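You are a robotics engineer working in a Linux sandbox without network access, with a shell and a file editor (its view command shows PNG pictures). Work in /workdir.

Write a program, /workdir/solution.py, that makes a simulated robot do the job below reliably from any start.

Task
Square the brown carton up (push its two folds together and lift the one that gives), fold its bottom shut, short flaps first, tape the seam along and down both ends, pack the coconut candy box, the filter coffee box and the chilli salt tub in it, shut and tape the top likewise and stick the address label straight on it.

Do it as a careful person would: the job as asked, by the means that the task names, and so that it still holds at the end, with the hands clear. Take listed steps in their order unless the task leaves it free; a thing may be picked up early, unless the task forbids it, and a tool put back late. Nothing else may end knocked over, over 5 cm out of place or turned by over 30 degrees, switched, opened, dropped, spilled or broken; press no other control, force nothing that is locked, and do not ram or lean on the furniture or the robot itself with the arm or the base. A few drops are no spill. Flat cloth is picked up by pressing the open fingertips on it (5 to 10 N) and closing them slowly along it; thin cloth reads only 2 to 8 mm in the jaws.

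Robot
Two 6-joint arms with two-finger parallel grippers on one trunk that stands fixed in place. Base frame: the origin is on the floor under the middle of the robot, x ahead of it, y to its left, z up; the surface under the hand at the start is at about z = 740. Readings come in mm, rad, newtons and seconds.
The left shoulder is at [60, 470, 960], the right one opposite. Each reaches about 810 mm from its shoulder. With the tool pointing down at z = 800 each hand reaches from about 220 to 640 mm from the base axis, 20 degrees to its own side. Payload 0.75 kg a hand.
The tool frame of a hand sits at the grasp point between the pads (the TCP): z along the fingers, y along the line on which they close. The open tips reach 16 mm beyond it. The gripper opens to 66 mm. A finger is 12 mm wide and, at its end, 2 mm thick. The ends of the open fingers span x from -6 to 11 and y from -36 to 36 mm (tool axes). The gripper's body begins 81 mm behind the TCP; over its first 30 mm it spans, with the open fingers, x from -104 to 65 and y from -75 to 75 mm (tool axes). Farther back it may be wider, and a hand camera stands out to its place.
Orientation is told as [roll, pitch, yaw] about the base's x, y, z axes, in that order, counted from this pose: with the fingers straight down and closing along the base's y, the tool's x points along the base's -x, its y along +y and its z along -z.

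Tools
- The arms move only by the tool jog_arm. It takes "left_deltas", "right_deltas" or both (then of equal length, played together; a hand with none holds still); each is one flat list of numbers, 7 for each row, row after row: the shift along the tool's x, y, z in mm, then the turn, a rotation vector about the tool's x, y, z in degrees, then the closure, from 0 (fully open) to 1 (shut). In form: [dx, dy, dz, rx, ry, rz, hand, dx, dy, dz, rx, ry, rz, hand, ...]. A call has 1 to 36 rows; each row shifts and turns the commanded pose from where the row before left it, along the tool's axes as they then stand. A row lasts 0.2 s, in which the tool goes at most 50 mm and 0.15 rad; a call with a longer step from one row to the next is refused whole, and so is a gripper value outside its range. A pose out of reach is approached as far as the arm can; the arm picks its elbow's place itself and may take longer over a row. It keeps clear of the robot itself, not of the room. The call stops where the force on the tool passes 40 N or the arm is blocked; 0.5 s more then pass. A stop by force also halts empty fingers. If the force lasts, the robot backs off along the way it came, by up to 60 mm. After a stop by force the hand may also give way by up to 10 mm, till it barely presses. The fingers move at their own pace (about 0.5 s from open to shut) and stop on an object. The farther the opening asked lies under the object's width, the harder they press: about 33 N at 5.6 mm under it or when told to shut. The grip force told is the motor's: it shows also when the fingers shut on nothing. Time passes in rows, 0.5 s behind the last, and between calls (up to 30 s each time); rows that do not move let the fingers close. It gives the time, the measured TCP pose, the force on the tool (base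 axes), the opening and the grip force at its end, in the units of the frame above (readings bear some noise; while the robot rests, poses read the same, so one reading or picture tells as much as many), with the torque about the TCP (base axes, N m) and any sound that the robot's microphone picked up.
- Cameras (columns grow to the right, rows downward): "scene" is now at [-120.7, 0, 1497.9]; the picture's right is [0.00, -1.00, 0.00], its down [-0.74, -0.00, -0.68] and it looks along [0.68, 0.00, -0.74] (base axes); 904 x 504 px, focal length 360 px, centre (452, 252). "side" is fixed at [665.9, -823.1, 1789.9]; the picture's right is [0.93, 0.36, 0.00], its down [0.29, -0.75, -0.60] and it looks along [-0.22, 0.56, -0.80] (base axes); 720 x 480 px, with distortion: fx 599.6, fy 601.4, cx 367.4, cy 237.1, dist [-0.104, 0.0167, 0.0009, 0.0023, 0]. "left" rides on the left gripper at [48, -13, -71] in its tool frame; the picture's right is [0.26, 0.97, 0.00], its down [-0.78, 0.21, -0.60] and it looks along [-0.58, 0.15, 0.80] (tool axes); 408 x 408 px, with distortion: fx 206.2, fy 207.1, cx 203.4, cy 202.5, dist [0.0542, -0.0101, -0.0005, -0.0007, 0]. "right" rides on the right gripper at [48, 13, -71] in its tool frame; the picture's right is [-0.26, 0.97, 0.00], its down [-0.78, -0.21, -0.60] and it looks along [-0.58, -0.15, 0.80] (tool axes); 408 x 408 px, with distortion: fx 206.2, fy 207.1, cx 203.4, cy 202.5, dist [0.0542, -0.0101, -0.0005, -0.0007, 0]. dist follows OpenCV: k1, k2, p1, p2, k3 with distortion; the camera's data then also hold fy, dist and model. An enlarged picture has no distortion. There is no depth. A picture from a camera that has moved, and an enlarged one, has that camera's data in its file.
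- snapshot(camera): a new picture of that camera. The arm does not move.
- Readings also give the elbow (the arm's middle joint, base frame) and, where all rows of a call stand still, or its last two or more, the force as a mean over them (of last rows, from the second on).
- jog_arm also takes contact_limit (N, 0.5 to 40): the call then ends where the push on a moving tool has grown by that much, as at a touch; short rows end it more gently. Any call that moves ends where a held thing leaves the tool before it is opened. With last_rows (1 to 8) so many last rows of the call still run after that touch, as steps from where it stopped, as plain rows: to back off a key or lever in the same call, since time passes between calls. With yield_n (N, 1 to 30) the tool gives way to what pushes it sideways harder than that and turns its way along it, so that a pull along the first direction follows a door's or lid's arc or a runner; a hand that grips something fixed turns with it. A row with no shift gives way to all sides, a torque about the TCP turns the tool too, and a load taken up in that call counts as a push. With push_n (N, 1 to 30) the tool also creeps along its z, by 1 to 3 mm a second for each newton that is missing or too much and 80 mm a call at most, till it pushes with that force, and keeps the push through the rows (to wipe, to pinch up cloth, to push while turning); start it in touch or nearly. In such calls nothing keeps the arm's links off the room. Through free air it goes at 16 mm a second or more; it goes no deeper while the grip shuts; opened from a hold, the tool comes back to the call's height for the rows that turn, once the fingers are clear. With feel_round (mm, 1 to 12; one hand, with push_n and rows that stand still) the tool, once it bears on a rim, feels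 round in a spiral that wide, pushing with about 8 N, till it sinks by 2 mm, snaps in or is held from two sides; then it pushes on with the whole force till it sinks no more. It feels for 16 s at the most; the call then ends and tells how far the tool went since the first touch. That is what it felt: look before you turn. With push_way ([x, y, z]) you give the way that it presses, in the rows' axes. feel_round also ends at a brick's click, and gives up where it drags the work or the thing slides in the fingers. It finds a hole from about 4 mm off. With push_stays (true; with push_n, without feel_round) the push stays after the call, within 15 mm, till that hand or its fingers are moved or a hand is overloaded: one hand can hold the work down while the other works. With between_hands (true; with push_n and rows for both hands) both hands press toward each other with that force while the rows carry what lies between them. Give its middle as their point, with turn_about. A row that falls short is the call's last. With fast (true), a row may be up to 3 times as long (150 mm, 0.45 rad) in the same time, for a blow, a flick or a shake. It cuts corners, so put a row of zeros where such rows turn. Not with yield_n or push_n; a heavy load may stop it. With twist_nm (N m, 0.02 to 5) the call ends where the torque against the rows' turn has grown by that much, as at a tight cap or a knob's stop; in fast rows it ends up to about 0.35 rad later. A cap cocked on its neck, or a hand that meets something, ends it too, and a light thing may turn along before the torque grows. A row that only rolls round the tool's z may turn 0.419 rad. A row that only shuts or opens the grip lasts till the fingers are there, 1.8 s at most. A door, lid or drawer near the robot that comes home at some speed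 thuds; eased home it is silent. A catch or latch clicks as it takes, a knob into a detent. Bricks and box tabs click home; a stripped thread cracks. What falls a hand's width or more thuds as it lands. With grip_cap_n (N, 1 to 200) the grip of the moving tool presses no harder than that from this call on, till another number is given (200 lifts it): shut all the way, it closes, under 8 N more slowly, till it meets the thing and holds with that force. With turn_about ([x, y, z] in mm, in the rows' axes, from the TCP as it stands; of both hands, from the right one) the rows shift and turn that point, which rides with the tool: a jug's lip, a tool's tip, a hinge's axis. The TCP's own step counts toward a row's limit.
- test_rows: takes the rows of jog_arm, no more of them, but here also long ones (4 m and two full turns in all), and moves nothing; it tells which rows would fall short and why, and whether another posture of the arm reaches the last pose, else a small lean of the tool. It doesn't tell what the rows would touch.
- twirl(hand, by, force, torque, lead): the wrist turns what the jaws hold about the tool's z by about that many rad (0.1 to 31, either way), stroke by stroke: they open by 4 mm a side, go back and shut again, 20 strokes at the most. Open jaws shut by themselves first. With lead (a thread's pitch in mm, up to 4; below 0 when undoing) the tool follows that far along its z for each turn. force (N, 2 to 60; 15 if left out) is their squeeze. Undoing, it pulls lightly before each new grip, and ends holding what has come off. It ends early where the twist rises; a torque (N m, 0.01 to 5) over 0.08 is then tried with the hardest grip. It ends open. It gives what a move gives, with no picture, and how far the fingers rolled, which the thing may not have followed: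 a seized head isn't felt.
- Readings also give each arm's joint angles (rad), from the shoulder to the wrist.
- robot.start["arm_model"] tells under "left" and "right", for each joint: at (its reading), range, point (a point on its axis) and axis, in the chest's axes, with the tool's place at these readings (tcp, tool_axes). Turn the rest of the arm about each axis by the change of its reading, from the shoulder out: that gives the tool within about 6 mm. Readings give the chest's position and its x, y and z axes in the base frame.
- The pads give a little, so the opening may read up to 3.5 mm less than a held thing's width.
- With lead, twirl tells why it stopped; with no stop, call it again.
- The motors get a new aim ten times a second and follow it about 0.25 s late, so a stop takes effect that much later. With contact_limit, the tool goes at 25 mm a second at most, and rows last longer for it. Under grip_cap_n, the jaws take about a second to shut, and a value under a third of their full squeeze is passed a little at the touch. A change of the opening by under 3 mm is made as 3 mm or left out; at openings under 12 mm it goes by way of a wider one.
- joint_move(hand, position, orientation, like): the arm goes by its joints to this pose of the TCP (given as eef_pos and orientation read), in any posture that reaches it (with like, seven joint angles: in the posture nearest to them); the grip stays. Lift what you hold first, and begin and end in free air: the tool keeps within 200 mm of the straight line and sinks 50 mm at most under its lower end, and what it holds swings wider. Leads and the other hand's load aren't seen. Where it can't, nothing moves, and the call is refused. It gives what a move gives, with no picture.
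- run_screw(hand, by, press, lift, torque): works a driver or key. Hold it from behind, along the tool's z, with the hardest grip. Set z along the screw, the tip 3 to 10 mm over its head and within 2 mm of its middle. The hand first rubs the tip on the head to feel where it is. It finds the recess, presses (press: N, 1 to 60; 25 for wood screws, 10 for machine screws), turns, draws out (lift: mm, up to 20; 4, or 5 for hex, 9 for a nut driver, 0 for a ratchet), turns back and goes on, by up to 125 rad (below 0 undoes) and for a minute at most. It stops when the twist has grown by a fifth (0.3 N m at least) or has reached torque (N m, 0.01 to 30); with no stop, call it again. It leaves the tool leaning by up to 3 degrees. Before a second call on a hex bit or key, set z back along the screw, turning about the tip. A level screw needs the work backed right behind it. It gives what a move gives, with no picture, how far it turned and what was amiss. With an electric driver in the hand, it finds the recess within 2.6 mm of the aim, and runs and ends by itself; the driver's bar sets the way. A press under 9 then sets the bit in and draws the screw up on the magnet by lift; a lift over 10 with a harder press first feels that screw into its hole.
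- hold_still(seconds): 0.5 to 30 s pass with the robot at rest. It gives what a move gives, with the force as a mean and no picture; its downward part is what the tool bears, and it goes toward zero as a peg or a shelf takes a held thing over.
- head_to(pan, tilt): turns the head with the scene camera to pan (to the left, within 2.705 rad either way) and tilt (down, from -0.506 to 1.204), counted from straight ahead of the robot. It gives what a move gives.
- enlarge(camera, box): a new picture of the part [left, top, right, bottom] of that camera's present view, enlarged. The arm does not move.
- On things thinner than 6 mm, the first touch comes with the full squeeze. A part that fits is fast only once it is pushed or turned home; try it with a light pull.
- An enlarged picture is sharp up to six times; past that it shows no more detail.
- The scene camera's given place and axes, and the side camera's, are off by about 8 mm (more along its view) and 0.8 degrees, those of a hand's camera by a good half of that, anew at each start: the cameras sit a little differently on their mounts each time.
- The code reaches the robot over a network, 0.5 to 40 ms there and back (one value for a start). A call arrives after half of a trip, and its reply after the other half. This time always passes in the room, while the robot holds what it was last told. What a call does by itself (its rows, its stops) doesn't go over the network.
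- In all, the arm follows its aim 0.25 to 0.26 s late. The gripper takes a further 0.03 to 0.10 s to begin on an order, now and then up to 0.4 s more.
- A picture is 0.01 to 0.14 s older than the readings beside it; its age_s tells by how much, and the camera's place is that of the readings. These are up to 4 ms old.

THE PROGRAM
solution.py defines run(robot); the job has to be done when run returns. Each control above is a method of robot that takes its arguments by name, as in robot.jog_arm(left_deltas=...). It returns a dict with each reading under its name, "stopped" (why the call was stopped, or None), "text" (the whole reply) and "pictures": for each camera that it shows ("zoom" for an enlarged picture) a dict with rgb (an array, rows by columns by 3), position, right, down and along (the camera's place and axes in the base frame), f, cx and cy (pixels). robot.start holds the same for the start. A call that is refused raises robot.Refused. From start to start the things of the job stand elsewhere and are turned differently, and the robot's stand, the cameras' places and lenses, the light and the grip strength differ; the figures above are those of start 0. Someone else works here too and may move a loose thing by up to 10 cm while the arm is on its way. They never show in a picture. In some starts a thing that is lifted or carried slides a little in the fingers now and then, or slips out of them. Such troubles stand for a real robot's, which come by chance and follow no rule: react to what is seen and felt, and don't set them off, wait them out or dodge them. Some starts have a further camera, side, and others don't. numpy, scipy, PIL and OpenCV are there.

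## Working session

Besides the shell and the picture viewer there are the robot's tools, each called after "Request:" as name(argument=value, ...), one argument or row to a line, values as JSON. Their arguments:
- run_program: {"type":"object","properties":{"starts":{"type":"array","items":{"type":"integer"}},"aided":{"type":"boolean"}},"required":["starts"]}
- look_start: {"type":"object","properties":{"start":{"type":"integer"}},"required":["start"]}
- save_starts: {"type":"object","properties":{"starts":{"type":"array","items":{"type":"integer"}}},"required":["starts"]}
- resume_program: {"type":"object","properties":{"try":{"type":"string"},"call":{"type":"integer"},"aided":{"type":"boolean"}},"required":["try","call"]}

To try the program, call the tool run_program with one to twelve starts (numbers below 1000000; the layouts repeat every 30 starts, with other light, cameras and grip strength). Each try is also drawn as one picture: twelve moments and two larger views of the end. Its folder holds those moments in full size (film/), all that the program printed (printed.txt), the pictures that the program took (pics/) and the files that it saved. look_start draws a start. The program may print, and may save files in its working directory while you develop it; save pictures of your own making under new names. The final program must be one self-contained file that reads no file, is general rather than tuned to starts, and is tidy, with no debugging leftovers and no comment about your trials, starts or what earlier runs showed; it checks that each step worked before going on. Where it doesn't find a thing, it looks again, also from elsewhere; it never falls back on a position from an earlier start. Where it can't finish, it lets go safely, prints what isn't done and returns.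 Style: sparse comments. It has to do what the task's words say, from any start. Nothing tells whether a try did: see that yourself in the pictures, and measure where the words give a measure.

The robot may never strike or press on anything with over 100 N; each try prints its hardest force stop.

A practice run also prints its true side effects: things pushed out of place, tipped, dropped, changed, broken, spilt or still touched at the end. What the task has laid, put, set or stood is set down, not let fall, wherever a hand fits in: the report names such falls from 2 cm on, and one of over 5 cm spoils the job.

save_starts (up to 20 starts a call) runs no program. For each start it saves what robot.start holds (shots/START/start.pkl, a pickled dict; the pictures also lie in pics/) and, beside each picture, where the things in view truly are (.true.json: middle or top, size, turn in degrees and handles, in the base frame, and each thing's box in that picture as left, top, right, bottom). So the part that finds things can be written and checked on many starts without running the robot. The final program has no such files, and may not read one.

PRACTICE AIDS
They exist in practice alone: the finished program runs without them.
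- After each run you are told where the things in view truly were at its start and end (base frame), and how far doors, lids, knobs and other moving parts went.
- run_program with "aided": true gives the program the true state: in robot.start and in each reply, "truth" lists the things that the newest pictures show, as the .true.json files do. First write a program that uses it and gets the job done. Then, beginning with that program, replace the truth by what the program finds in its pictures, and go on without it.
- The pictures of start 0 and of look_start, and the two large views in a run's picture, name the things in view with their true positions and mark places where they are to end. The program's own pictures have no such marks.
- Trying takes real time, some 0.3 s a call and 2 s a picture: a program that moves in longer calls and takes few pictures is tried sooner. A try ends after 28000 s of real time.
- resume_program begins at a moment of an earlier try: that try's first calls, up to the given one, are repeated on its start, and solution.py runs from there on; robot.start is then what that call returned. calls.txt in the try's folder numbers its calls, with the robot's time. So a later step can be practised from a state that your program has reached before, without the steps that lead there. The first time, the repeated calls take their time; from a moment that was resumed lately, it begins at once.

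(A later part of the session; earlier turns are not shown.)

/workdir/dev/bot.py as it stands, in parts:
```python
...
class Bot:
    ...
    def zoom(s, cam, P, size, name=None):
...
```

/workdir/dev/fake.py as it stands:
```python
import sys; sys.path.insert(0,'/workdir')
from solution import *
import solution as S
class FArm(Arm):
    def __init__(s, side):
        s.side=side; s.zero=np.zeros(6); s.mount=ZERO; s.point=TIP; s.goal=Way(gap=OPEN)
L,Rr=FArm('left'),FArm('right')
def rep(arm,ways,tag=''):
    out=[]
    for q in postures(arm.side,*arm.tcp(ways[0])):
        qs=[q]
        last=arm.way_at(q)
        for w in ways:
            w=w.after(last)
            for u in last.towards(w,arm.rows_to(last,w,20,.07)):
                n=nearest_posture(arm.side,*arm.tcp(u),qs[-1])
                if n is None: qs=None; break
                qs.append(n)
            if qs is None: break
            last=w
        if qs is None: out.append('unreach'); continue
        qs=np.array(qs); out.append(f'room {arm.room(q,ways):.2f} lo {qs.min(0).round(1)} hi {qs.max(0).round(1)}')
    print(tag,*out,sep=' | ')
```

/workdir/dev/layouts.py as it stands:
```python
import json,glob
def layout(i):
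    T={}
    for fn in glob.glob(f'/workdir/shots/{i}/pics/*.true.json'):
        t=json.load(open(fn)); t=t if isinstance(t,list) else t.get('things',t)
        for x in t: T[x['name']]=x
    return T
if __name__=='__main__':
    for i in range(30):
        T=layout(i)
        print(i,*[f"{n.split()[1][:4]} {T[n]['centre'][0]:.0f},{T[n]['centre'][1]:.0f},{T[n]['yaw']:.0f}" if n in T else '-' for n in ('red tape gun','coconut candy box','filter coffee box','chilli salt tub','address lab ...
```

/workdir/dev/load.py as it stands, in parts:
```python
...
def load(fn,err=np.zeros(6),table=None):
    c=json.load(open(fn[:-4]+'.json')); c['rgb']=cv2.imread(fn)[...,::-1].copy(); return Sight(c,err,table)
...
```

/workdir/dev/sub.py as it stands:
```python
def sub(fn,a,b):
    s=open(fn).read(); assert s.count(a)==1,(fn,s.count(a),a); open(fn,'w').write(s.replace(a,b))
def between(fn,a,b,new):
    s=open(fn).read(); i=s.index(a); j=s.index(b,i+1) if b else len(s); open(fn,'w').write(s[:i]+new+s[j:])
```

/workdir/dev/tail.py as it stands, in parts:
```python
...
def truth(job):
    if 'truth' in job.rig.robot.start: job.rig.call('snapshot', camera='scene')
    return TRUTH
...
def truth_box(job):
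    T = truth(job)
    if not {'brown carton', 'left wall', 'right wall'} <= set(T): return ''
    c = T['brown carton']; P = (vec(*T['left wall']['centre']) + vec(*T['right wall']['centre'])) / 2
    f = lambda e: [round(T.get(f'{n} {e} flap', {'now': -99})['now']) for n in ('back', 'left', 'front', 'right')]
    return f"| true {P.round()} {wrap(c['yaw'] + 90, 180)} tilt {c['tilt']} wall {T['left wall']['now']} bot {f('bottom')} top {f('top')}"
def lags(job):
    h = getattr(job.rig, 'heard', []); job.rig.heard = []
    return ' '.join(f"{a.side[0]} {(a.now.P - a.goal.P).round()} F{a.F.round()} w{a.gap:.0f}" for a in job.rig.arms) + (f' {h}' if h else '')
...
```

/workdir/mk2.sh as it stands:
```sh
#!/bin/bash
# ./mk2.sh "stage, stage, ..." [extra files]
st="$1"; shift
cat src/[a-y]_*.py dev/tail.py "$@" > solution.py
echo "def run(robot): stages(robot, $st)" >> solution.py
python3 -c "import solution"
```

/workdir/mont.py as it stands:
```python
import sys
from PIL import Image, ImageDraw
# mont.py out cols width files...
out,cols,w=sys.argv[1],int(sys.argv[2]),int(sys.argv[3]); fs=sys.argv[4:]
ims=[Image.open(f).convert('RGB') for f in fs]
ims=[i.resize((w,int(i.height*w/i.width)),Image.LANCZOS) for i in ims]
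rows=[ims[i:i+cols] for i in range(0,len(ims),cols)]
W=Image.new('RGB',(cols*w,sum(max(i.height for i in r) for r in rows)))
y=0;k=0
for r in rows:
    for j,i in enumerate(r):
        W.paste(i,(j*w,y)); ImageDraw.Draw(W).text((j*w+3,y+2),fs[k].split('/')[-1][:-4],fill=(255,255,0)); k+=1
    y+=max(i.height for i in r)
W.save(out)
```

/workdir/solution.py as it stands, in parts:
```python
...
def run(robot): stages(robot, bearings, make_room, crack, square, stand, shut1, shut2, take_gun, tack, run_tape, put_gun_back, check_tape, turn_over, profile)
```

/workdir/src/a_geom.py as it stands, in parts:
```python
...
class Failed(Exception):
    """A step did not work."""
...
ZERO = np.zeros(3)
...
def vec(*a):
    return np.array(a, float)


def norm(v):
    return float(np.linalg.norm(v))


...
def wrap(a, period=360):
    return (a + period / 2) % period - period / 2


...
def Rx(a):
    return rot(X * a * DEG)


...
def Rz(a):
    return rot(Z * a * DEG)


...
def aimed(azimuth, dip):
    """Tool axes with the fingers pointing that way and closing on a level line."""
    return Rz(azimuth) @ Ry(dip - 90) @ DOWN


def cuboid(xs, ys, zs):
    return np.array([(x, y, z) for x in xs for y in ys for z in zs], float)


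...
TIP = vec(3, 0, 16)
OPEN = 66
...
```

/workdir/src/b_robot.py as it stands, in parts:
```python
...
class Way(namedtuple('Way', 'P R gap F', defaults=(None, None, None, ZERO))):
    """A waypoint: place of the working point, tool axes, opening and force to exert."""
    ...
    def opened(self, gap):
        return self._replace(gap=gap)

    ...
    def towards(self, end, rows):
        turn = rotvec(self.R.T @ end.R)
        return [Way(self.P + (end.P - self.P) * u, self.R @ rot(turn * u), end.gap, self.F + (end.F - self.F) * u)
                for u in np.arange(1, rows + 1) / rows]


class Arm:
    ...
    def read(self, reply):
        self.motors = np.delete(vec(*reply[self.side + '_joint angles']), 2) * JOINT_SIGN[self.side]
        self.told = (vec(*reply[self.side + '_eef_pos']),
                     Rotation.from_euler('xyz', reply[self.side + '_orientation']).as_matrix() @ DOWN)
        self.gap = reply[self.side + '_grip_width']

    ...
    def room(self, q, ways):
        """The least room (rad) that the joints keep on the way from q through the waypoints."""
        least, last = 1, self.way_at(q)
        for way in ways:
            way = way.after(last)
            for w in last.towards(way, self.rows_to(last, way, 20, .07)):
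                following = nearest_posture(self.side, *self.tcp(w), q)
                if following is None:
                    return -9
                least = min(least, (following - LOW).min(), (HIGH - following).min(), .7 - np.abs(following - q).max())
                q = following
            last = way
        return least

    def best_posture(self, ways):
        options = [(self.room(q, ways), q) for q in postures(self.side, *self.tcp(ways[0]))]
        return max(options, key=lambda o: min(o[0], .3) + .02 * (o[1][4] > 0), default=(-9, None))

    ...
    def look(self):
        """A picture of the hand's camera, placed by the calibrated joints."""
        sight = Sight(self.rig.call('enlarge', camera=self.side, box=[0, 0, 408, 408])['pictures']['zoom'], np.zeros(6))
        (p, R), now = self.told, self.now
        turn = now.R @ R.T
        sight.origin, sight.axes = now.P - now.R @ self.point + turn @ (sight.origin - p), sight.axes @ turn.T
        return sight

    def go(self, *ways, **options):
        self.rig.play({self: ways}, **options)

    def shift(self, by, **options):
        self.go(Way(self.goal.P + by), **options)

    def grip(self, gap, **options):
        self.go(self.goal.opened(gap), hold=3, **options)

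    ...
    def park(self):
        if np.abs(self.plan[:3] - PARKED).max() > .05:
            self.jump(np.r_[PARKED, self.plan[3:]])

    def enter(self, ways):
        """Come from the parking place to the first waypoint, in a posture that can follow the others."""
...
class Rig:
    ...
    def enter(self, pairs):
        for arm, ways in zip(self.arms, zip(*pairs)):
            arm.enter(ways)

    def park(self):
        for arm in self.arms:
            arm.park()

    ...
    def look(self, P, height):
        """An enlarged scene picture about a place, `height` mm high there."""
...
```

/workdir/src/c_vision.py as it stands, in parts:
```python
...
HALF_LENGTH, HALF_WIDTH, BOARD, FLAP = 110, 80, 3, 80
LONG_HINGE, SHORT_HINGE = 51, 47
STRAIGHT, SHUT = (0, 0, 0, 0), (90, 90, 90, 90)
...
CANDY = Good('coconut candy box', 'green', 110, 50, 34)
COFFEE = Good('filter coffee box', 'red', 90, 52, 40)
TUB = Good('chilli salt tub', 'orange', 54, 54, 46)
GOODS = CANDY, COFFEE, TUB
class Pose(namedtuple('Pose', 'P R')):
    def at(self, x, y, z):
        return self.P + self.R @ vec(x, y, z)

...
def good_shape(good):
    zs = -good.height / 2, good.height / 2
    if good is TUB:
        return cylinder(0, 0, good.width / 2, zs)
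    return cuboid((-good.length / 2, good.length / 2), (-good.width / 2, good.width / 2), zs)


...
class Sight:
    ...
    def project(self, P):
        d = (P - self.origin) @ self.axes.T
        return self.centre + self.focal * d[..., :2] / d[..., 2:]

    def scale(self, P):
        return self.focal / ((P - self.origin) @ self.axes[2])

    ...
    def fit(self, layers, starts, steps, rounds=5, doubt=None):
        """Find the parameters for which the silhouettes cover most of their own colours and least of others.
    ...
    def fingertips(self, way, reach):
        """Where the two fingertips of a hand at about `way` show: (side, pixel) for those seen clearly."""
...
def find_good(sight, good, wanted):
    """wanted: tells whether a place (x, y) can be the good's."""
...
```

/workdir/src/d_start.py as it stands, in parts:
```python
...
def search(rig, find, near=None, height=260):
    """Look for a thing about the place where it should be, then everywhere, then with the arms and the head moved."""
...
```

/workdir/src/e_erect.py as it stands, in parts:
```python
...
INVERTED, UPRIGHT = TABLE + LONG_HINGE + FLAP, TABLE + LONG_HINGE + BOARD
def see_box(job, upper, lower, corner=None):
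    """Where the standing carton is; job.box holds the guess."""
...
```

View /tmp/m.png

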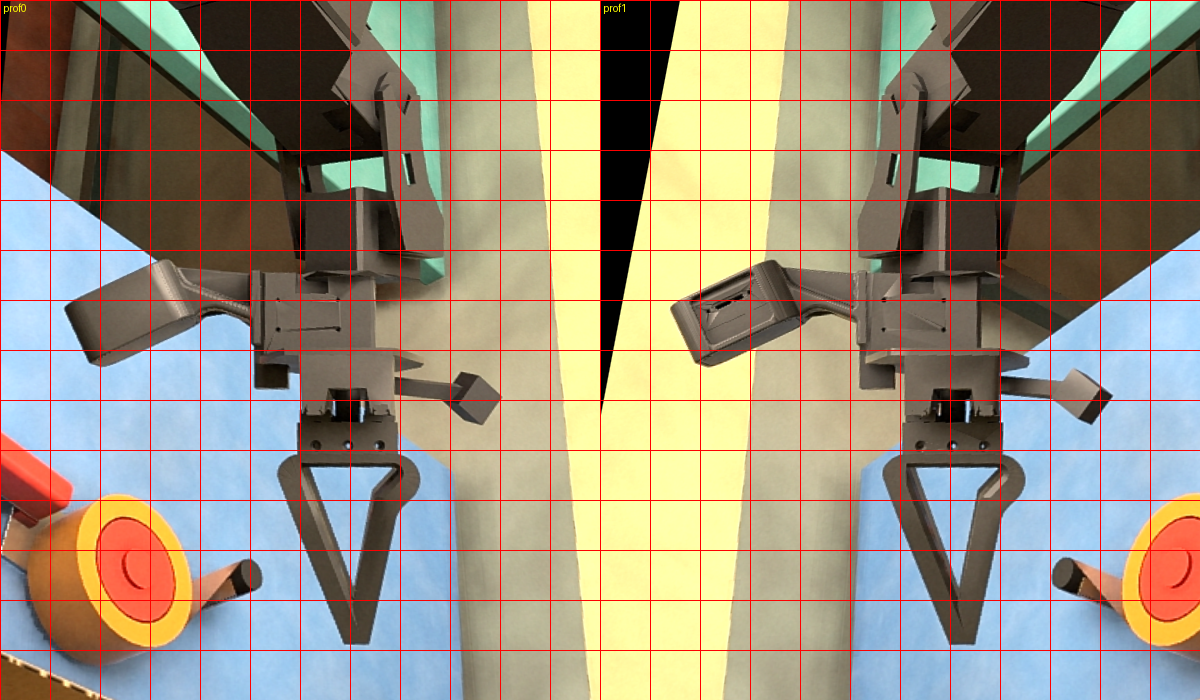

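```bash
cd /workdir
cat > src/h_pack.py <<'E'


# ---------------------------------------------------------------- packing

HAND_POINTS = np.vstack([
    cuboid((0, 6), (-35, 35), (16,)), cuboid((-4, 9), (-40, 40), (6,)), cuboid((-8, 12), (-45, 45), (-4,)),
    cuboid((-17, 20), (-52, 0, 52), (-27,)), cuboid((-27, 27), (-59, 0, 59), (-50,)),
    cuboid((-37, 20), range(-75, 76, 30), (-75, -97)), cuboid((-100, -70), (-22, 22), (-94,)),
    cuboid((-113, 60), (-22, 22), (-117,)), cuboid((60,), (0,), (-75,)), cuboid((-35, 35), (-35, 35), (-140, -200))])
BITE, PACKING_DIP, FLOOR = 16, 65, BOARD + 1 - SHORT_HINGE - 4
Slot = namedtuple('Slot', 'x y azimuth roll offset')
SLOTS = {CANDY: Slot(27, 50, 0, 14, 14), TUB: Slot(-49, -12, 180, 0, 0), COFFEE: Slot(31, -10, 0, 0, 0)}


def obstacles(job, but):
    """Blocks (pose, half sizes) that the hands must keep clear of."""
    blocks = [(pose, vec(*good[2:]) / 2) for good, pose in job.goods.items() if good is not but]
    return blocks + [(job.box, vec(88, 118, 135)), (Pose(job.label.at(14, 0, -35), job.label.R), vec(74, 62, 40))]


def clearance(points, blocks):
    beyond = [np.abs((points - pose.P) @ pose.R) - half for pose, half in blocks]
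    return min((np.linalg.norm(np.maximum(d, 0), axis=1) + np.minimum(d.max(1), 0)).min() for d in beyond)


def hand_points(way):
    return Pose(way.P - way.R @ TIP, way.R).place(HAND_POINTS)


class Grasp(namedtuple('Grasp', 'good turn dip offset')):
    """How the fingers take a good across its width."""

    def on(self, pose, up=0, gap=OPEN):
        P = pose.at(*Rz(self.turn) @ vec(self.offset, 0, self.good.height / 2 - BITE))
        return Way(P + Z * up, pose.R @ aimed(self.turn, self.dip), gap)


def grasps(job, good, pose, dips, offset=0):
    """The grasps that have room, the roomiest first."""
    options = [Grasp(good, turn, dip, offset) for dip in dips for turn in range(0, 360, 30 if good is TUB else 180)]
    rooms = {g: min(clearance(hand_points(g.on(pose, up)), obstacles(job, good)) for up in (0, 60)) for g in options}
    return sorted((g for g in options if rooms[g] > 0), key=lambda g: -min(rooms[g], 12))


def into_carton(job, good, grasp, pose):
    box, slot = job.box, SLOTS[good]
    R = box.R @ Rx(slot.roll) @ aimed(slot.azimuth, PACKING_DIP)
    low = FLOOR + good.height - BITE + 7 + slot.roll / 4
    stops = (10, 205, 178), (slot.x / 2, slot.y / 3, 178), (slot.x * .7, slot.y / 2, 100), (slot.x * .9, slot.y / 2, 30), (*slot[:2], low + 20), (*slot[:2], low)
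    lifted = grasp.on(pose, 70, 0)
    turning = Way(box.at(*stops[0]), lifted.towards(Way(ZERO, R), 2)[0].R, 0)
    return [lifted, turning] + [Way(box.at(*stop), R, 0) for stop in stops[1:]]


def packing_grasp(job, good, pose):
    for grasp in grasps(job, good, pose, (PACKING_DIP,), SLOTS[good].offset):
        if job.right.best_posture([grasp.on(pose, 90), grasp.on(pose)] + into_carton(job, good, grasp, pose))[0] > .08:
            return grasp


def handover(job, good):
    """A grasp for the left hand and a free place where the right hand can take the good."""
    pose, blocks = job.goods[good], obstacles(job, good)
    places = sorted(((job.work[0] + x, y, yaw) for x in range(-30, 121, 30) for y in range(-10, 141, 30) for yaw in (0, 30, 60)),
                    key=lambda p: math.hypot(p[0] - job.work[0], p[1] - 40) + abs(p[2] - 30))
    options = [g for g in grasps(job, good, pose, (85, 70, 55, 45)) if job.left.best_posture([g.on(pose, 90), g.on(pose)])[0] > .08]
    for x, y, yaw in places:
        there = Pose(vec(x, y, pose.P[2]), Rz(yaw))
        outline = there.place(cuboid(np.linspace(-.5, .5, 5) * good.length, np.linspace(-.5, .5, 3) * good.width, (0,)))
        if clearance(outline, blocks) < 22 or not packing_grasp(job, good, there):
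            continue
        for grasp in options:
            for turn in (0, -60, 180):
                place = Pose(there.P, there.R @ Rz(turn - grasp.turn))
                ways = [grasp.on(pose, 90), grasp.on(pose), grasp.on(pose, 90), grasp.on(place, 90), grasp.on(place)]
                if ((turn % 180 == 0 or good is TUB) and clearance(hand_points(ways[-1]), blocks) > 5
                        and job.left.best_posture(ways)[0] > .08):
                    return grasp, place
    raise Failed(f'there is no way to bring the {good.name} over')


def look_close(arm):
    """A picture of the hand's camera, set right by the open fingertips in it."""
    sight, now = arm.look(), arm.now.opened(arm.gap)
    misses = [pixel - sight.project(now.P + now.R[:, 1] * side * now.gap / 2) for side, pixel in sight.fingertips(now, 8)]
    print('tips', np.round(np.array(misses) / sight.scale(now.P), 1).tolist(), end=' ')  # DEV
    if len(misses) == 2:
        sight.origin = sight.origin - np.mean(misses, 0) @ sight.axes[:2] / sight.scale(now.P)
    return sight


def pick(job, arm, grasp, onward):
    """Take the good, after a last look at it from close by."""
    good, pose = grasp.good, job.goods[grasp.good]
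    arm.enter([grasp.on(pose, 90), grasp.on(pose)] + onward)
    arm.go(grasp.on(pose, 42), step=20)
    layer = lambda x, y, yaw: [Pose(vec(x, y, pose.P[2]), Rz(yaw)).place(good_shape(good))], [good.colour], ['table']
    x, quality = look_close(arm).fit([layer], [(*pose.P[:2], pose.yaw)], (3, 3, 3 * (good is not TUB)))
    seen = Pose(vec(*x[:2], pose.P[2]), Rz(x[2]))
    print('close', arm.side, good.colour, grasp[1:], (seen.P - pose.P).round(1)[:2], round(seen.yaw - pose.yaw, 1), round(quality, 2), truth_good(job, good, seen))  # DEV
    if quality < .8 or norm(seen.P - pose.P) > 20 or abs(wrap(seen.yaw - pose.yaw)) > 15:
        arm.go(grasp.on(pose, 90))
        raise Failed(f'the {good.name} is not where it was')
    arm.go(grasp.on(seen, 26), grasp.on(seen), step=8)
    if arm.now.P[2] - arm.goal.P[2] < 6:
        arm.grip(0, grip_cap_n=10)
    print('gripped', lags(job), truth_good(job, good, seen))  # DEV
    if abs(arm.gap - good.width + 1.5) > 4:
        arm.grip(OPEN)
        arm.go(grasp.on(seen, 90))
        raise Failed(f'the {good.name} is not in the fingers')


def carry(job, arm, good, ways):
    arm.load = TIP, Z * 1.2
    for way in ways:
        arm.go(way, step=20 if way in ways[:-2] else 12)
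        if arm.gap < good.width - 10:
            break
    print('carried', lags(job), truth_good(job, good, job.box), truth_box(job))  # DEV
    arm.load, held = (ZERO, ZERO), arm.gap > good.width - 10
    arm.grip(OPEN)
    return held


def see_goods(job, good):
    job.goods[good] = search(job.rig, lambda sight: find_good(sight, good, lambda p: p[1] > -250), job.goods[good].P)
    return job.goods[good]


def pack_one(job, good):
    rig, left, right = job.rig, job.left, job.right
    rig.park()
    pose = see_goods(job, good)
    if not packing_grasp(job, good, pose):
        grasp, place = handover(job, good)
        ways = [grasp.on(pose, 90, 0), grasp.on(place, 90, 0), grasp.on(place, 15, 0), grasp.on(place, -1, 0)]
        pick(job, left, grasp, ways)
        carry(job, left, good, ways)
        left.shift(Z * 90, step=20)
        left.park()
        job.goods[good] = place
        pose = see_goods(job, good)
    see_box(job, STRAIGHT, SHUT, 90)
    grasp = packing_grasp(job, good, pose)
    ways = into_carton(job, good, grasp, pose)
    pick(job, right, grasp, ways)
    carry(job, right, good, ways)
    right.go(*[way.opened(58) for way in ways[-2:1:-1]], step=20)
    del job.goods[good]
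    print('packed', truth_good(job, good, job.box))  # DEV


def pack1(job): pack_one(job, CANDY)
def pack2(job): pack_one(job, TUB)
def pack3(job): pack_one(job, COFFEE)
E
python3 - <<'E'
import sys; sys.path.insert(0,'dev')
from sub import *
sub('src/h_pack.py',"""    for way in ways:
        arm.go(way, step=20 if way in ways[:-2] else 12)
        if arm.gap < good.width - 10:
            break
""","""    arm.go(*ways[:-2], step=22)
    arm.go(*ways[-2:], step=12)
""")
sub('src/h_pack.py',"BOARD + 1 - SHORT_HINGE - 4","-SHORT_HINGE")
E
cat >> dev/tail.py <<'E'
def truth_good(job, good, pose):
    T = truth(job)
    if good.name not in T: return ''
    g = T[good.name]
    return f"| good {(pose.R.T @ (vec(*g['centre']) - pose.P)).round()} yaw {wrap(g['yaw'] - pose.yaw, 180):.0f} tilt {g.get('tilt')}"
E
S="bearings, make_room, crack, square, stand, shut1, shut2, take_gun, tack, run_tape, put_gun_back, check_tape, turn_over"; echo "$S" > stages.txt
./mk2.sh "$S, pack1, pack2, pack3"
cat > /tmp/t.py <<'E'
import sys; sys.path.insert(0,'/workdir/dev')
from fake import *
from layouts import layout
import time
class J: pass
for i in range(30):
    T=layout(i); job=J(); job.left,job.right=L,Rr
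    wx=405 if i in(11,20,15) else 365
    job.work=vec(wx,-235,740); job.box=Pose(vec(wx,-235,UPRIGHT),np.eye(3))
    job.goods={g:Pose(vec(*T[g.name]['centre']),Rz(0 if g is TUB else wrap(T[g.name]['yaw'],180))) for g in GOODS}
    job.label=Pose(vec(*T['address label']['centre']),Rz(T['address label']['yaw']+90))
    out=[];t=time.time()
    for g in (CANDY,TUB,COFFEE):
        gr=packing_grasp(job,g,job.goods[g])
        if gr: out.append(f'direct {gr[1:3]}')
        else:
            try:
                gr,pl=handover(job,g); out.append(f'{gr[1:3]} {pl.P[:2].round()} {pl.yaw+gr.turn:.0f}')
            except Failed as e: out.append('FAIL')
        del job.goods[g]
    print(i,*out,round(time.time()-t,1),sep=' | ')
E
python3 /tmp/t.py
```

```text
0 | (0, 85) [365 20] 30 | (0, 85) [365 50] 30 | (0, 85) [365 20] 30 | 0.2
1 | (0, 55) [365 50] 30 | (0, 85) [365 50] 30 | (0, 85) [365 50] 30 | 0.2
2 | direct (0, 65) | (0, 85) [365 50] 30 | (0, 85) [365 50] 30 | 0.1
3 | (0, 85) [365 50] 30 | direct (60, 65) | (0, 85) [365 50] 30 | 0.1
4 | (180, 55) [365 50] 30 | (0, 85) [365 50] 30 | (0, 85) [365 50] 30 | 0.2
5 | (180, 70) [395 20] 30 | (0, 85) [365 20] 30 | direct (0, 65) | 0.2
6 | (0, 85) [365 50] 30 | (0, 85) [365 50] 30 | (0, 85) [365 50] 30 | 0.2
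7 | direct (0, 65) | (0, 85) [365 50] 30 | (0, 85) [365 50] 30 | 0.1
8 | (0, 85) [365 50] 30 | (30, 85) [365 50] 30 | (0, 85) [365 50] 30 | 0.1
9 | (0, 85) [365 50] 30 | (0, 85) [365 50] 30 | (0, 85) [365 50] 30 | 0.2
10 | (0, 55) [365 50] 30 | (0, 85) [365 50] 30 | (0, 85) [365 50] 30 | 0.1
11 | (0, 85) [405 50] 30 | (0, 85) [405 50] 30 | (0, 85) [405 50] 30 | 0.1
12 | direct (0, 65) | (0, 85) [365 50] 30 | (0, 45) [365 50] 30 | 0.1
13 | (0, 70) [395 20] 30 | direct (0, 65) | (0, 85) [365 50] 30 | 0.1
14 | (0, 85) [365 50] 30 | (0, 70) [365 50] 30 | (0, 85) [365 50] 30 | 0.1
15 | direct (0, 65) | (0, 70) [405 50] 30 | (0, 85) [405 50] 30 | 0.1
16 | (0, 55) [365 50] 30 | (0, 85) [365 50] 30 | (0, 85) [365 50] 30 | 0.2
17 | FAIL | (0, 85) [335 -10] 30 | direct (0, 65) | 0.4
18 | (0, 85) [365 50] 30 | (30, 70) [365 50] 30 | (180, 85) [365 50] 30 | 0.1
19 | FAIL | direct (30, 65) | (0, 85) [365 50] 30 | 0.2
20 | (0, 85) [405 50] 30 | (0, 85) [405 50] 30 | (0, 85) [405 50] 30 | 0.2
21 | direct (0, 65) | (0, 85) [365 50] 30 | (0, 85) [365 50] 30 | 0.2
22 | direct (0, 65) | (0, 85) [365 50] 30 | (0, 45) [365 50] 30 | 0.2
23 | (0, 85) [365 50] 30 | (30, 85) [365 50] 30 | (0, 85) [365 50] 30 | 0.1
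24 | (0, 85) [365 50] 30 | (0, 85) [365 50] 30 | (0, 85) [365 50] 30 | 0.2
25 | direct (0, 65) | (0, 85) [365 50] 30 | (180, 55) [365 50] 210 | 0.2
26 | FAIL | (0, 70) [455 -10] -30 | direct (0, 65) | 0.4
27 | direct (0, 65) | (0, 85) [335 50] 30 | (0, 85) [335 -10] 30 | 0.2
28 | (0, 85) [365 50] 30 | (300, 70) [365 50] 390 | (0, 85) [365 50] 30 | 0.1
29 | (0, 85) [365 50] 30 | (0, 85) [365 50] 30 | (180, 70) [365 50] 210 | 0.2
```

```bash
cd /workdir; cat > /tmp/t2.py <<'E'
exec(open('/tmp/t.py').read().split('for i in range(30)')[0])
for i in (17,19,26):
    T=layout(i); job=J(); job.left,job.right=L,Rr
    wx=365
    job.work=vec(wx,-235,740); job.box=Pose(vec(wx,-235,UPRIGHT),np.eye(3))
    job.goods={g:Pose(vec(*T[g.name]['centre']),Rz(0 if g is TUB else wrap(T[g.name]['yaw'],180))) for g in GOODS}
    job.label=Pose(vec(*T['address label']['centre']),Rz(T['address label']['yaw']+90))
    pose=job.goods[CANDY]
    for dip in (70,62,55,45):
      for off in (0,-20):
        g=Grasp(CANDY,0,dip,off)
        print(i,dip,off,[round(clearance(hand_points(g.on(pose)),[b])) for b in obstacles(job,CANDY)],[round(L.best_posture([g.on(pose,u)])[0],2) for u in (0,45,90)])
E
python3 /tmp/t2.py
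```

```text
17 70 0 [63, 135, 120, 11] [np.float64(0.14), np.float64(0.2), np.float64(0.24)]
17 70 -20 [51, 118, 119, 12] [np.float64(0.22), np.float64(0.29), np.float64(0.34)]
17 62 0 [49, 123, 119, 10] [np.float64(0.23), np.float64(0.3), np.float64(0.36)]
17 62 -20 [36, 106, 120, 12] [np.float64(0.29), np.float64(0.37), np.float64(0.43)]
17 55 0 [37, 110, 119, 3] [np.float64(0.27), np.float64(0.36), np.float64(0.43)]
17 55 -20 [23, 95, 120, 14] [np.float64(0.33), np.float64(0.41), np.float64(0.49)]
17 45 0 [25, 93, 120, 7] [np.float64(0.3), np.float64(0.39), np.float64(0.47)]
17 45 -20 [6, 78, 119, 13] [np.float64(0.34), np.float64(0.44), np.float64(0.52)]
19 70 0 [221, 59, 98, -6] [np.float64(-0.01), np.float64(0.03), -9]
19 70 -20 [209, 46, 90, -3] [np.float64(0.1), np.float64(0.17), np.float64(0.2)]
19 62 0 [212, 45, 92, -5] [np.float64(0.11), np.float64(0.19), np.float64(0.23)]
19 62 -20 [200, 32, 86, -4] [np.float64(0.18), np.float64(0.26), np.float64(0.31)]
19 55 0 [202, 35, 89, -2] [np.float64(0.16), np.float64(0.24), np.float64(0.31)]
19 55 -20 [190, 21, 85, -5] [np.float64(0.22), np.float64(0.3), np.float64(0.36)]
19 45 0 [190, 26, 86, -3] [np.float64(0.19), np.float64(0.28), np.float64(0.35)]
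19 45 -20 [178, 14, 85, -4] [np.float64(0.23), np.float64(0.32), np.float64(0.4)]
26 70 0 [83, 148, 113, -8] [np.float64(-0.06), np.float64(-0.11), -9]
26 70 -20 [67, 136, 112, -8] [np.float64(0.11), np.float64(0.17), np.float64(0.21)]
26 62 0 [70, 139, 112, -15] [np.float64(0.13), np.float64(0.2), np.float64(0.25)]
26 62 -20 [53, 128, 113, -15] [np.float64(0.21), np.float64(0.29), np.float64(0.35)]
26 55 0 [60, 132, 112, -17] [np.float64(0.2), np.float64(0.28), np.float64(0.34)]
26 55 -20 [42, 122, 113, -22] [np.float64(0.27), np.float64(0.35), np.float64(0.42)]
26 45 0 [38, 120, 113, -19] [np.float64(0.24), np.float64(0.34), np.float64(0.41)]
26 45 -20 [31, 113, 113, -17] [np.float64(0.3), np.float64(0.39), np.float64(0.47)]
```

Request:
resume_program(
  try="runs/063_start16",
  call=268,
  aided=true,
)

```text
start 16: the program ran to its end; ended at 514 s after 116 calls; force stops 0; side effects: none; picture: runs/066_start16/film.png
truly, at the start (base frame, mm): brown carton middle [450.0, -120.0, 742.0], turned -90.0 degrees; coconut candy box middle [414.0, 209.0, 757.0], turned 0.0 degrees; brown carton inside top [405.0, -120.0, 823.0], turned -90.0 degrees; filter coffee box middle [431.0, 281.0, 760.0], turned 179.0 degrees; chilli salt tub middle [314.0, 302.0, 763.0], turned 32.0 degrees; address label middle [555.0, 160.0, 815.0], turned -90.0 degrees; brown carton left bottom flap middle [363.0, -90.0, 748.0], turned to 0.0 degrees (shut 90.0, open 0.0); brown carton front bottom flap middle [359.0, -120.0, 742.0], turned to 0.0 degrees (shut 90.0, open 0.0); brown carton left wall middle [450.0, -90.0, 748.0], turned to 2.0 degrees (shut 90.0, open 0.0); brown carton back bottom flap middle [359.0, -280.0, 751.0], turned to 0.0 degrees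 (shut 90.0, open 0.0); brown carton left top flap middle [537.0, -90.0, 748.0], turned to 0.0 degrees (shut 90.0, open 0.0); brown carton back wall middle [450.0, -280.0, 751.0], turned to 178.0 degrees (shut 90.0, open 0.0); brown carton right bottom flap middle [363.0, -310.0, 745.0], turned to -0.0 degrees (shut 90.0, open 0.0); brown carton front top flap middle [541.0, -120.0, 742.0], turned to 0.0 degrees (shut 90.0, open 0.0); label feeder middle [581.0, 160.0, 777.0], turned -90.0 degrees; brown carton right wall middle [450.0, -310.0, 745.0], turned to 2.0 degrees (shut 90.0, open 0.0)
truly, at the end (base frame, mm): brown carton middle [449.0, -235.0, 792.0], turned -89.0 degrees; coconut candy box middle [382.0, -177.0, 764.0], turned 1.0 degrees; filter coffee box middle [395.0, -241.0, 766.0], turned -180.0 degrees; chilli salt tub middle [318.0, -244.0, 769.0], turned -115.0 degrees; address label middle [555.0, 160.0, 815.0], turned -90.0 degrees; brown carton front top flap middle [448.0, -235.0, 884.0], turned to 0.4 degrees (shut 90.0, open 0.0); brown carton back top flap middle [286.0, -234.0, 884.0], turned to 1.1 degrees (shut 90.0, open 0.0); brown carton right top flap middle [369.0, -346.0, 880.0], turned to 0.0 degrees (shut 90.0, open 0.0); brown carton left top flap middle [365.0, -122.0, 880.0], turned to -0.0 degrees (shut 90.0, open 0.0); brown carton back wall middle [285.0, -234.0, 792.0], turned to 89.0 degrees (shut 90.0, open 0.0); brown carton right wall middle [368.0, -346.0, 792.0], turned to 91.0 degrees (shut 90.0, open 0.0); brown carton left wall middle [365.0, -122.0, 792.0], turned to 91.0 degrees (shut 90.0, open 0.0); brown carton front bottom flap middle [408.0, -235.0, 742.0], turned to 90.2 degrees (shut 90.0, open 0.0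); brown carton back bottom flap middle [326.0, -233.0, 742.0], turned to 90.2 degrees (shut 90.0, open 0.0); brown carton right bottom flap middle [369.0, -305.0, 746.0], turned to 89.9 degrees (shut 90.0, open 0.0); brown carton left bottom flap middle [365.0, -163.0, 746.0], turned to 89.9 degrees (shut 90.0, open 0.0)
truly, parts that move: brown carton left bottom flap turns from 90 (shut) to 0 (open) degrees: 0 at the start, 0 to 90 on the way, 89.9 at the end; brown carton front bottom flap turns from 90 (shut) to 0 (open) degrees: 0 at the start, 0 to 90.3 on the way, 90.2 at the end; brown carton left wall turns from 90 (shut) to 0 (open) degrees: 2 at the start, 2 to 91 on the way, 91 at the end; brown carton back bottom flap turns from 90 (shut) to 0 (open) degrees: 0 at the start, 0 to 90.2 on the way, 90.2 at the end; brown carton left top flap turns from 90 (shut) to 0 (open) degrees: 0 at the start, 0 to 0 on the way, -0 at the end; brown carton back wall turns from 90 (shut) to 0 (open) degrees: 178 at the start, 89 to 178 on the way, 89 at the end; brown carton right bottom flap turns from 90 (shut) to 0 (open) degrees: -0 at the start, -0 to 90 on the way, 89.9 at the end; brown carton front top flap turns from 90 (shut) to 0 (open) degrees: 0 at the start, 0 to 0.4 on the way, 0.4 at the end
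[0 -1 -10] F[1 0 -2] w58 | good [1 294 -37] yaw 31 tilt 0 | true [366 -234 792] 1.0 tilt 90 wall 91.0 bot [90, 90, 90, 90] top [1, 0, 0, 0]
box [367 -236 0.2] 0.96 | true [366 -234 792] 1.0 tilt 90 wall 91.0 bot [90, 90, 90, 90] top [1, 0, 0, 0]
tips [[-3.2, -5.0], [-0.5, -4.5]] close right green (0, 65, 14) [-0.6 -0.8] 0.0 0.91 | good [0 5 0] yaw 0 tilt 0
gripped l [-1 -2 -9] F[7 -1 1] w66 r [-3 0 -5] F[1 1 3] w50 | good [0 6 0] yaw 2 tilt 0
carried l [-1 -1 -9] F[4 -1 0] w66 r [0 1 0] F[-3 -3 3] w50 | good [14 55 -15] yaw 1 tilt 15 | true [366 -234 792] 1.0 tilt 90 wall 91.0 bot [90, 90, 90, 90] top [1, 0, 0, 0]
packed | good [15 59 -30] yaw 1 tilt 0
MARK pack1 307 t 419
tips [[-0.5, -2.7], [-7.7, -5.0]] close left orange (0, 85, 0) [-0.8 3] 0.0 1.0 | good [-4 1 0] yaw 32 tilt 0
gripped l [0 1 -2] F[2 -2 3] w53 r [-3 1 -10] F[-6 1 -2] w57 | good [-4 4 0] yaw 32 tilt 0
carried l [1 1 -1] F[1 -1 2] w53 r [-3 1 -9] F[-4 1 -1] w57 | good [-2 291 -30] yaw 62 tilt 0 | true [366 -234 792] 1.0 tilt 90 wall 91.0 bot [90, 90, 90, 90] top [1, 0, 0, 0]
box [367 -236.5 0] 0.92 | true [366 -234 792] 1.0 tilt 90 wall 91.0 bot [90, 90, 90, 90] top [1, 0, 0, 0]
tips [[-3.2, -5.9], [0.0, -4.5]] close right orange (0, 65, 0) [3.9 -0.6] 0.0 0.94 | good [-7 5 0] yaw 62 tilt 0
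gripped l [0 -1 -8] F[6 0 2] w66 r [-3 -1 -6] F[-1 1 2] w52 | good [-6 4 0] yaw 63 tilt 0
carried l [-1 -1 -9] F[4 -1 0] w66 r [-1 0 -1] F[2 2 2] w52 | good [-48 -8 -12] yaw 63 tilt 1 | true [366 -234 792] 1.0 tilt 90 wall 91.0 bot [90, 90, 90, 90] top [1, 0, 0, 0]
packed | good [-49 -8 -25] yaw 65 tilt 5
MARK pack2 346 t 467
tips [[-7.3, -5.5]] close left red (0, 85, 0) [-6.8 -5.2] -0.8 1.0 | good [2 10 0] yaw 0 tilt 0
gripped l [-2 1 -3] F[0 0 4] w51 r [0 0 -6] F[6 0 1] w60 | good [2 5 0] yaw 1 tilt 0
carried l [0 0 0] F[2 -1 3] w51 r [0 0 -6] F[5 0 1] w60 | good [2 294 -32] yaw 31 tilt 1 | true [366 -234 792] 1.0 tilt 90 wall 91.0 bot [90, 90, 90, 90] top [1, 0, 0, 0]
box [367 -236.5 0.2] 0.92 | true [366 -234 792] 1.0 tilt 90 wall 91.0 bot [90, 90, 90, 90] top [1, 0, 0, 0]
tips [[-3.2, -5.4], [-0.5, -5.0]] close right red (0, 65, 0) [3.8 1.5] 1.9 0.94 | good [-4 5 0] yaw -1 tilt 0
gripped l [0 -2 -9] F[5 -1 0] w66 r [-1 -1 -4] F[0 0 4] w51 | good [-5 5 0] yaw -1 tilt 0
carried l [-1 -1 -9] F[3 -1 0] w66 r [1 0 1] F[0 2 2] w51 | good [28 -6 -15] yaw -0 tilt 1 | true [366 -234 792] 1.0 tilt 90 wall 91.0 bot [90, 90, 90, 90] top [1, 0, 0, 0]
packed | good [28 -5 -28] yaw -0 tilt 4
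MARK pack3 384 t 514
```

```bash
cd /workdir; python3 - <<'E'
import json,glob,subprocess
fs=[f[:-5]+'.png' for f in sorted(glob.glob('runs/066_start16/pics/*zoom.json')) if json.load(open(f))['position'][2]<1200]
print(fs); subprocess.run(['python3','mont.py','/tmp/m.png','3','480',*fs])
E
head -12 runs/066_start16/printed.txt | cut -c1-200
```

```text
['runs/066_start16/pics/320_zoom.png', 'runs/066_start16/pics/339_zoom.png', 'runs/066_start16/pics/358_zoom.png', 'runs/066_start16/pics/377_zoom.png', 'runs/066_start16/pics/397_zoom.png', 'runs/066_start16/pics/416_zoom.png']
tips [[-7.3, -5.0]] close left green (0, 85, 0) [-7.1 -1.9] -0.8 1.0 | good [3 6 0] yaw 1 tilt 0
gripped l [0 0 -2] F[2 -2 4] w49 r [1 -2 -11] F[1 0 -3] w58 | good [3 5 0] yaw 1 tilt 0
carried l [1 1 -1] F[0 0 3] w49 r [0 -1 -10] F[1 0 -2] w58 | good [1 294 -37] yaw 31 tilt 0 | true [366 -234 792] 1.0 tilt 90 wall 91.0 bot [90, 90, 90, 90] top [1, 0, 0, 0]
box [367 -236 0.2] 0.96 | true [366 -234 792] 1.0 tilt 90 wall 91.0 bot [90, 90, 90, 90] top [1, 0, 0, 0]
tips [[-3.2, -5.0], [-0.5, -4.5]] close right green (0, 65, 14) [-0.6 -0.8] 0.0 0.91 | good [0 5 0] yaw 0 tilt 0
gripped l [-1 -2 -9] F[7 -1 1] w66 r [-3 0 -5] F[1 1 3] w50 | good [0 6 0] yaw 2 tilt 0
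carried l [-1 -1 -9] F[4 -1 0] w66 r [0 1 0] F[-3 -3 3] w50 | good [14 55 -15] yaw 1 tilt 15 | true [366 -234 792] 1.0 tilt 90 wall 91.0 bot [90, 90, 90, 90] top [1, 0, 0, 0]
packed | good [15 59 -30] yaw 1 tilt 0
MARK pack1 307 t 419
tips [[-0.5, -2.7], [-7.7, -5.0]] close left orange (0, 85, 0) [-0.8 3] 0.0 1.0 | good [-4 1 0] yaw 32 tilt 0
gripped l [0 1 -2] F[2 -2 3] w53 r [-3 1 -10] F[-6 1 -2] w57 | good [-4 4 0] yaw 32 tilt 0
carried l [1 1 -1] F[1 -1 2] w53 r [-3 1 -9] F[-4 1 -1] w57 | good [-2 291 -30] yaw 62 tilt 0 | true [366 -234 792] 1.0 tilt 90 wall 91.0 bot [90, 90, 90, 90] top [1, 0, 0, 0]
```

View /tmp/m.png

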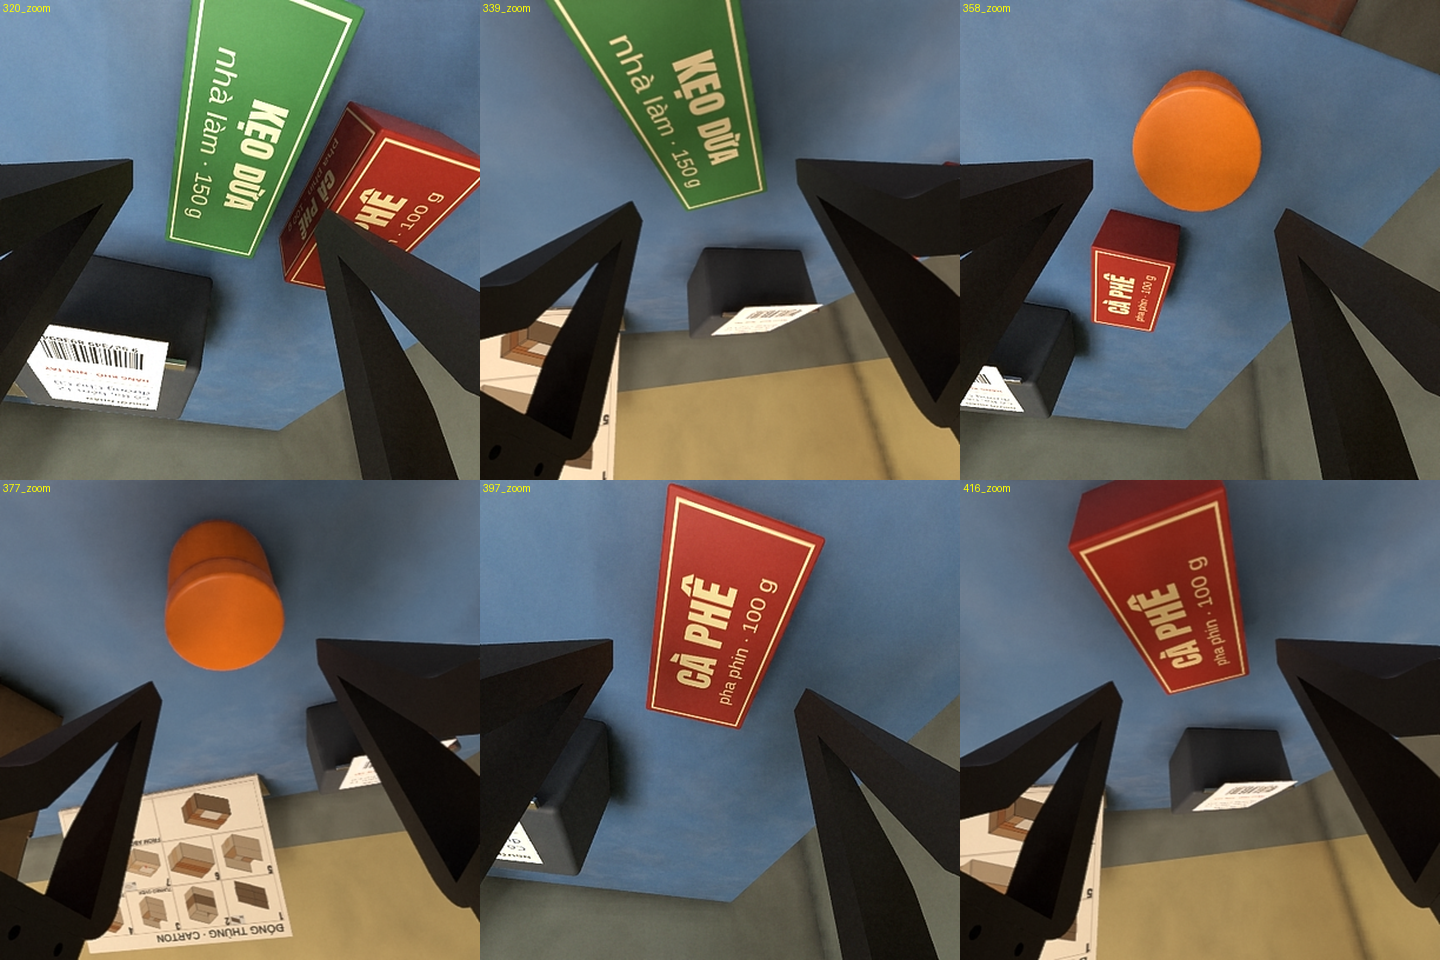

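```bash
cd /workdir
cat dev/e9.py; cat runs/046_start16/printed.txt | cut -c1-250; grep -l "label" shots/16/pics/*.true.json; python3 - <<'E'
import json
t=json.load(open('/workdir/shots/16/pics/000_scene.true.json'))
t=t if isinstance(t,list) else t.get('things',t)
for x in t:
    if 'label' in x['name'] or 'inside' in x['name']: print(x)
E
ls runs/*/ | grep -i board
```

```text
def lab(b,tag=None,P=None):
    b.snap(); t=b.T['address label']; print('#',b.n,'label',t['centre'],t['yaw'],t['tilt'],t['size'],'tip',tipof(b,'left').round(),'w',b.w['left'],'F',b.F['left'].round(),[l for l in b.last['text'].split('\n') if 'heard' in l])
    if tag:
        for c in 'ci': b.zoom({'c':'scene','i':'side'}[c],tipof(b,'left')+X*20,220,tag+c)
def run(robot):
    b=Bot(robot); b.snap(); t=b.T['address label']; L=V(*t['centre']); Rl=Rz((t['yaw']+90)*D)
    b.move(right=(V(400,-400,1000),R0,0))
    def w(x,z,g,inc=22,P=L,R=Rl): return at(P+R@V(x,0,z),R@frame(V(math.cos(inc*D),0,-math.sin(inc*D)),y=Z),g,V(3,0,16))
    ws=[w(-100,80,.6),w(-80,0,.6),w(-42,-6,.6)]
    enter(b,'left',ws); b.move(left=ws[1]); lab(b,'a'); b.move(left=ws[2],v=10); lab(b); b.snap('left')
    b.move(left=w(-42,-6,1),hold=3); lab(b,'b'); b.move(left=w(-45,30,1),v=10); lab(b,'c'); b.move(left=w(-60,80,1,10),v=20); lab(b,'d')
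    P=V(450,-150,753); R=Rz(-60*D)
    b.move(left=w(-42,100,1,25,P,R)); lab(b); b.move(left=w(-42,50,1,25,P,R),v=15); lab(b,'e')
    for z in (35,20,8): b.move(left=w(-42,z,1,25,P,R),v=10); lab(b)
    lab(b,'f'); b.move(left=w(-42,10,.85,25,P,R),hold=3); lab(b,'g'); b.move(left=w(-80,15,.85,25,P,R),v=10); lab(b,'h'); b.move(left=w(-120,90,.85,25,P,R),v=10); lab(b,'j')
# 5 label [555.0, 160.0, 815.0] -90.0 0 [76.0, 114.0, 0.0] tip [475. 158. 813.] w 25.9 F [-5.  6.  4.] []
# 9 label [555.0, 160.0, 815.0] -90.0 0 [76.0, 114.0, 0.0] tip [511. 154. 809.] w 26.3 F [-7.  6.  6.] []
# 12 label [555.0, 160.0, 819.0] -90.0 0 [76.0, 114.0, 0.0] tip [517. 154. 823.] w 2.2 F [-13.   9.  15.] []
# 16 label [550.0, 168.0, 830.0] -89.0 14 [76.0, 114.0, 0.0] tip [513. 162. 843.] w 0.4 F [ 6. -6. -7.] []
# 20 label [531.0, 166.0, 869.0] -89.0 24 [76.0, 114.0, 0.0] tip [495. 158. 892.] w 0.4 F [ 5. -7. -6.] []
LIMIT left [-1.    0.8   1.42  0.21 -0.22  1.39] [-1.    0.74  1.55  2.92  0.32 -1.38]
# 24 label [449.0, -125.0, 827.0] -147.0 39 [76.0, 114.0, 0.0] tip [ 432. -104.  853.] w 0.4 F [-8.  9.  3.] []
# 26 label [452.0, -127.0, 781.0] -146.0 32 [76.0, 114.0, 0.0] tip [ 433. -105.  802.] w 0.4 F [-5. 10.  5.] []
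# 30 label [455.0, -130.0, 774.0] -146.0 22 [76.0, 114.0, 0.0] tip [ 433. -104.  787.] w 0.4 F [-6.  9.  5.] []
# 32 label [456.0, -131.0, 767.0] -146.0 13 [76.0, 114.0, 0.0] tip [ 433. -104.  773.] w 0.4 F [-5. 10.  6.] []
# 34 label [459.0, -134.0, 767.0] -146.0 11 [76.0, 114.0, 0.0] tip [ 436. -107.  772.] w 0.4 F [-8. 14. 13.] []
# 35 label [459.0, -134.0, 767.0] -146.0 11 [76.0, 114.0, 0.0] tip [ 436. -107.  772.] w 0.4 F [-8. 14. 13.] []
# 39 label [459.0, -133.0, 763.0] -145.0 10 [76.0, 114.0, 0.0] tip [ 436. -108.  771.] w 10.4 F [-2.  5.  6.] []
# 43 label [458.0, -132.0, 752.0] -145.0 2 [76.0, 114.0, 0.0] tip [415. -74. 771.] w 10.4 F [ 8. -9. -7.] []
# 47 label [458.0, -132.0, 752.0] -145.0 2 [76.0, 114.0, 0.0] tip [391. -39. 842.] w 10.4 F [ 5. -7. -7.] []
shots/16/pics/000_left.true.json
shots/16/pics/000_right.true.json
shots/16/pics/000_scene.true.json
shots/16/pics/000_side.true.json
{'name': 'brown carton inside', 'top': [405.0, -120.0, 823.0], 'size': [208.0, 148.0], 'yaw': -90.0}
{'name': 'address label', 'centre': [555.0, 160.0, 815.0], 'size': [76.0, 114.0, 0.0], 'yaw': -90.0, 'tilt': 0, 'foot_top_z': [814.0, 816.0], 'box': [389, 271, 420, 294]}
{'name': 'label feeder', 'centre': [581.0, 160.0, 777.0], 'size': [120.0, 118.0, 75.0], 'yaw': -90.0, 'tilt': 0, 'foot_top_z': [740.0, 815.0], 'box': [384, 260, 430, 303]}
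```

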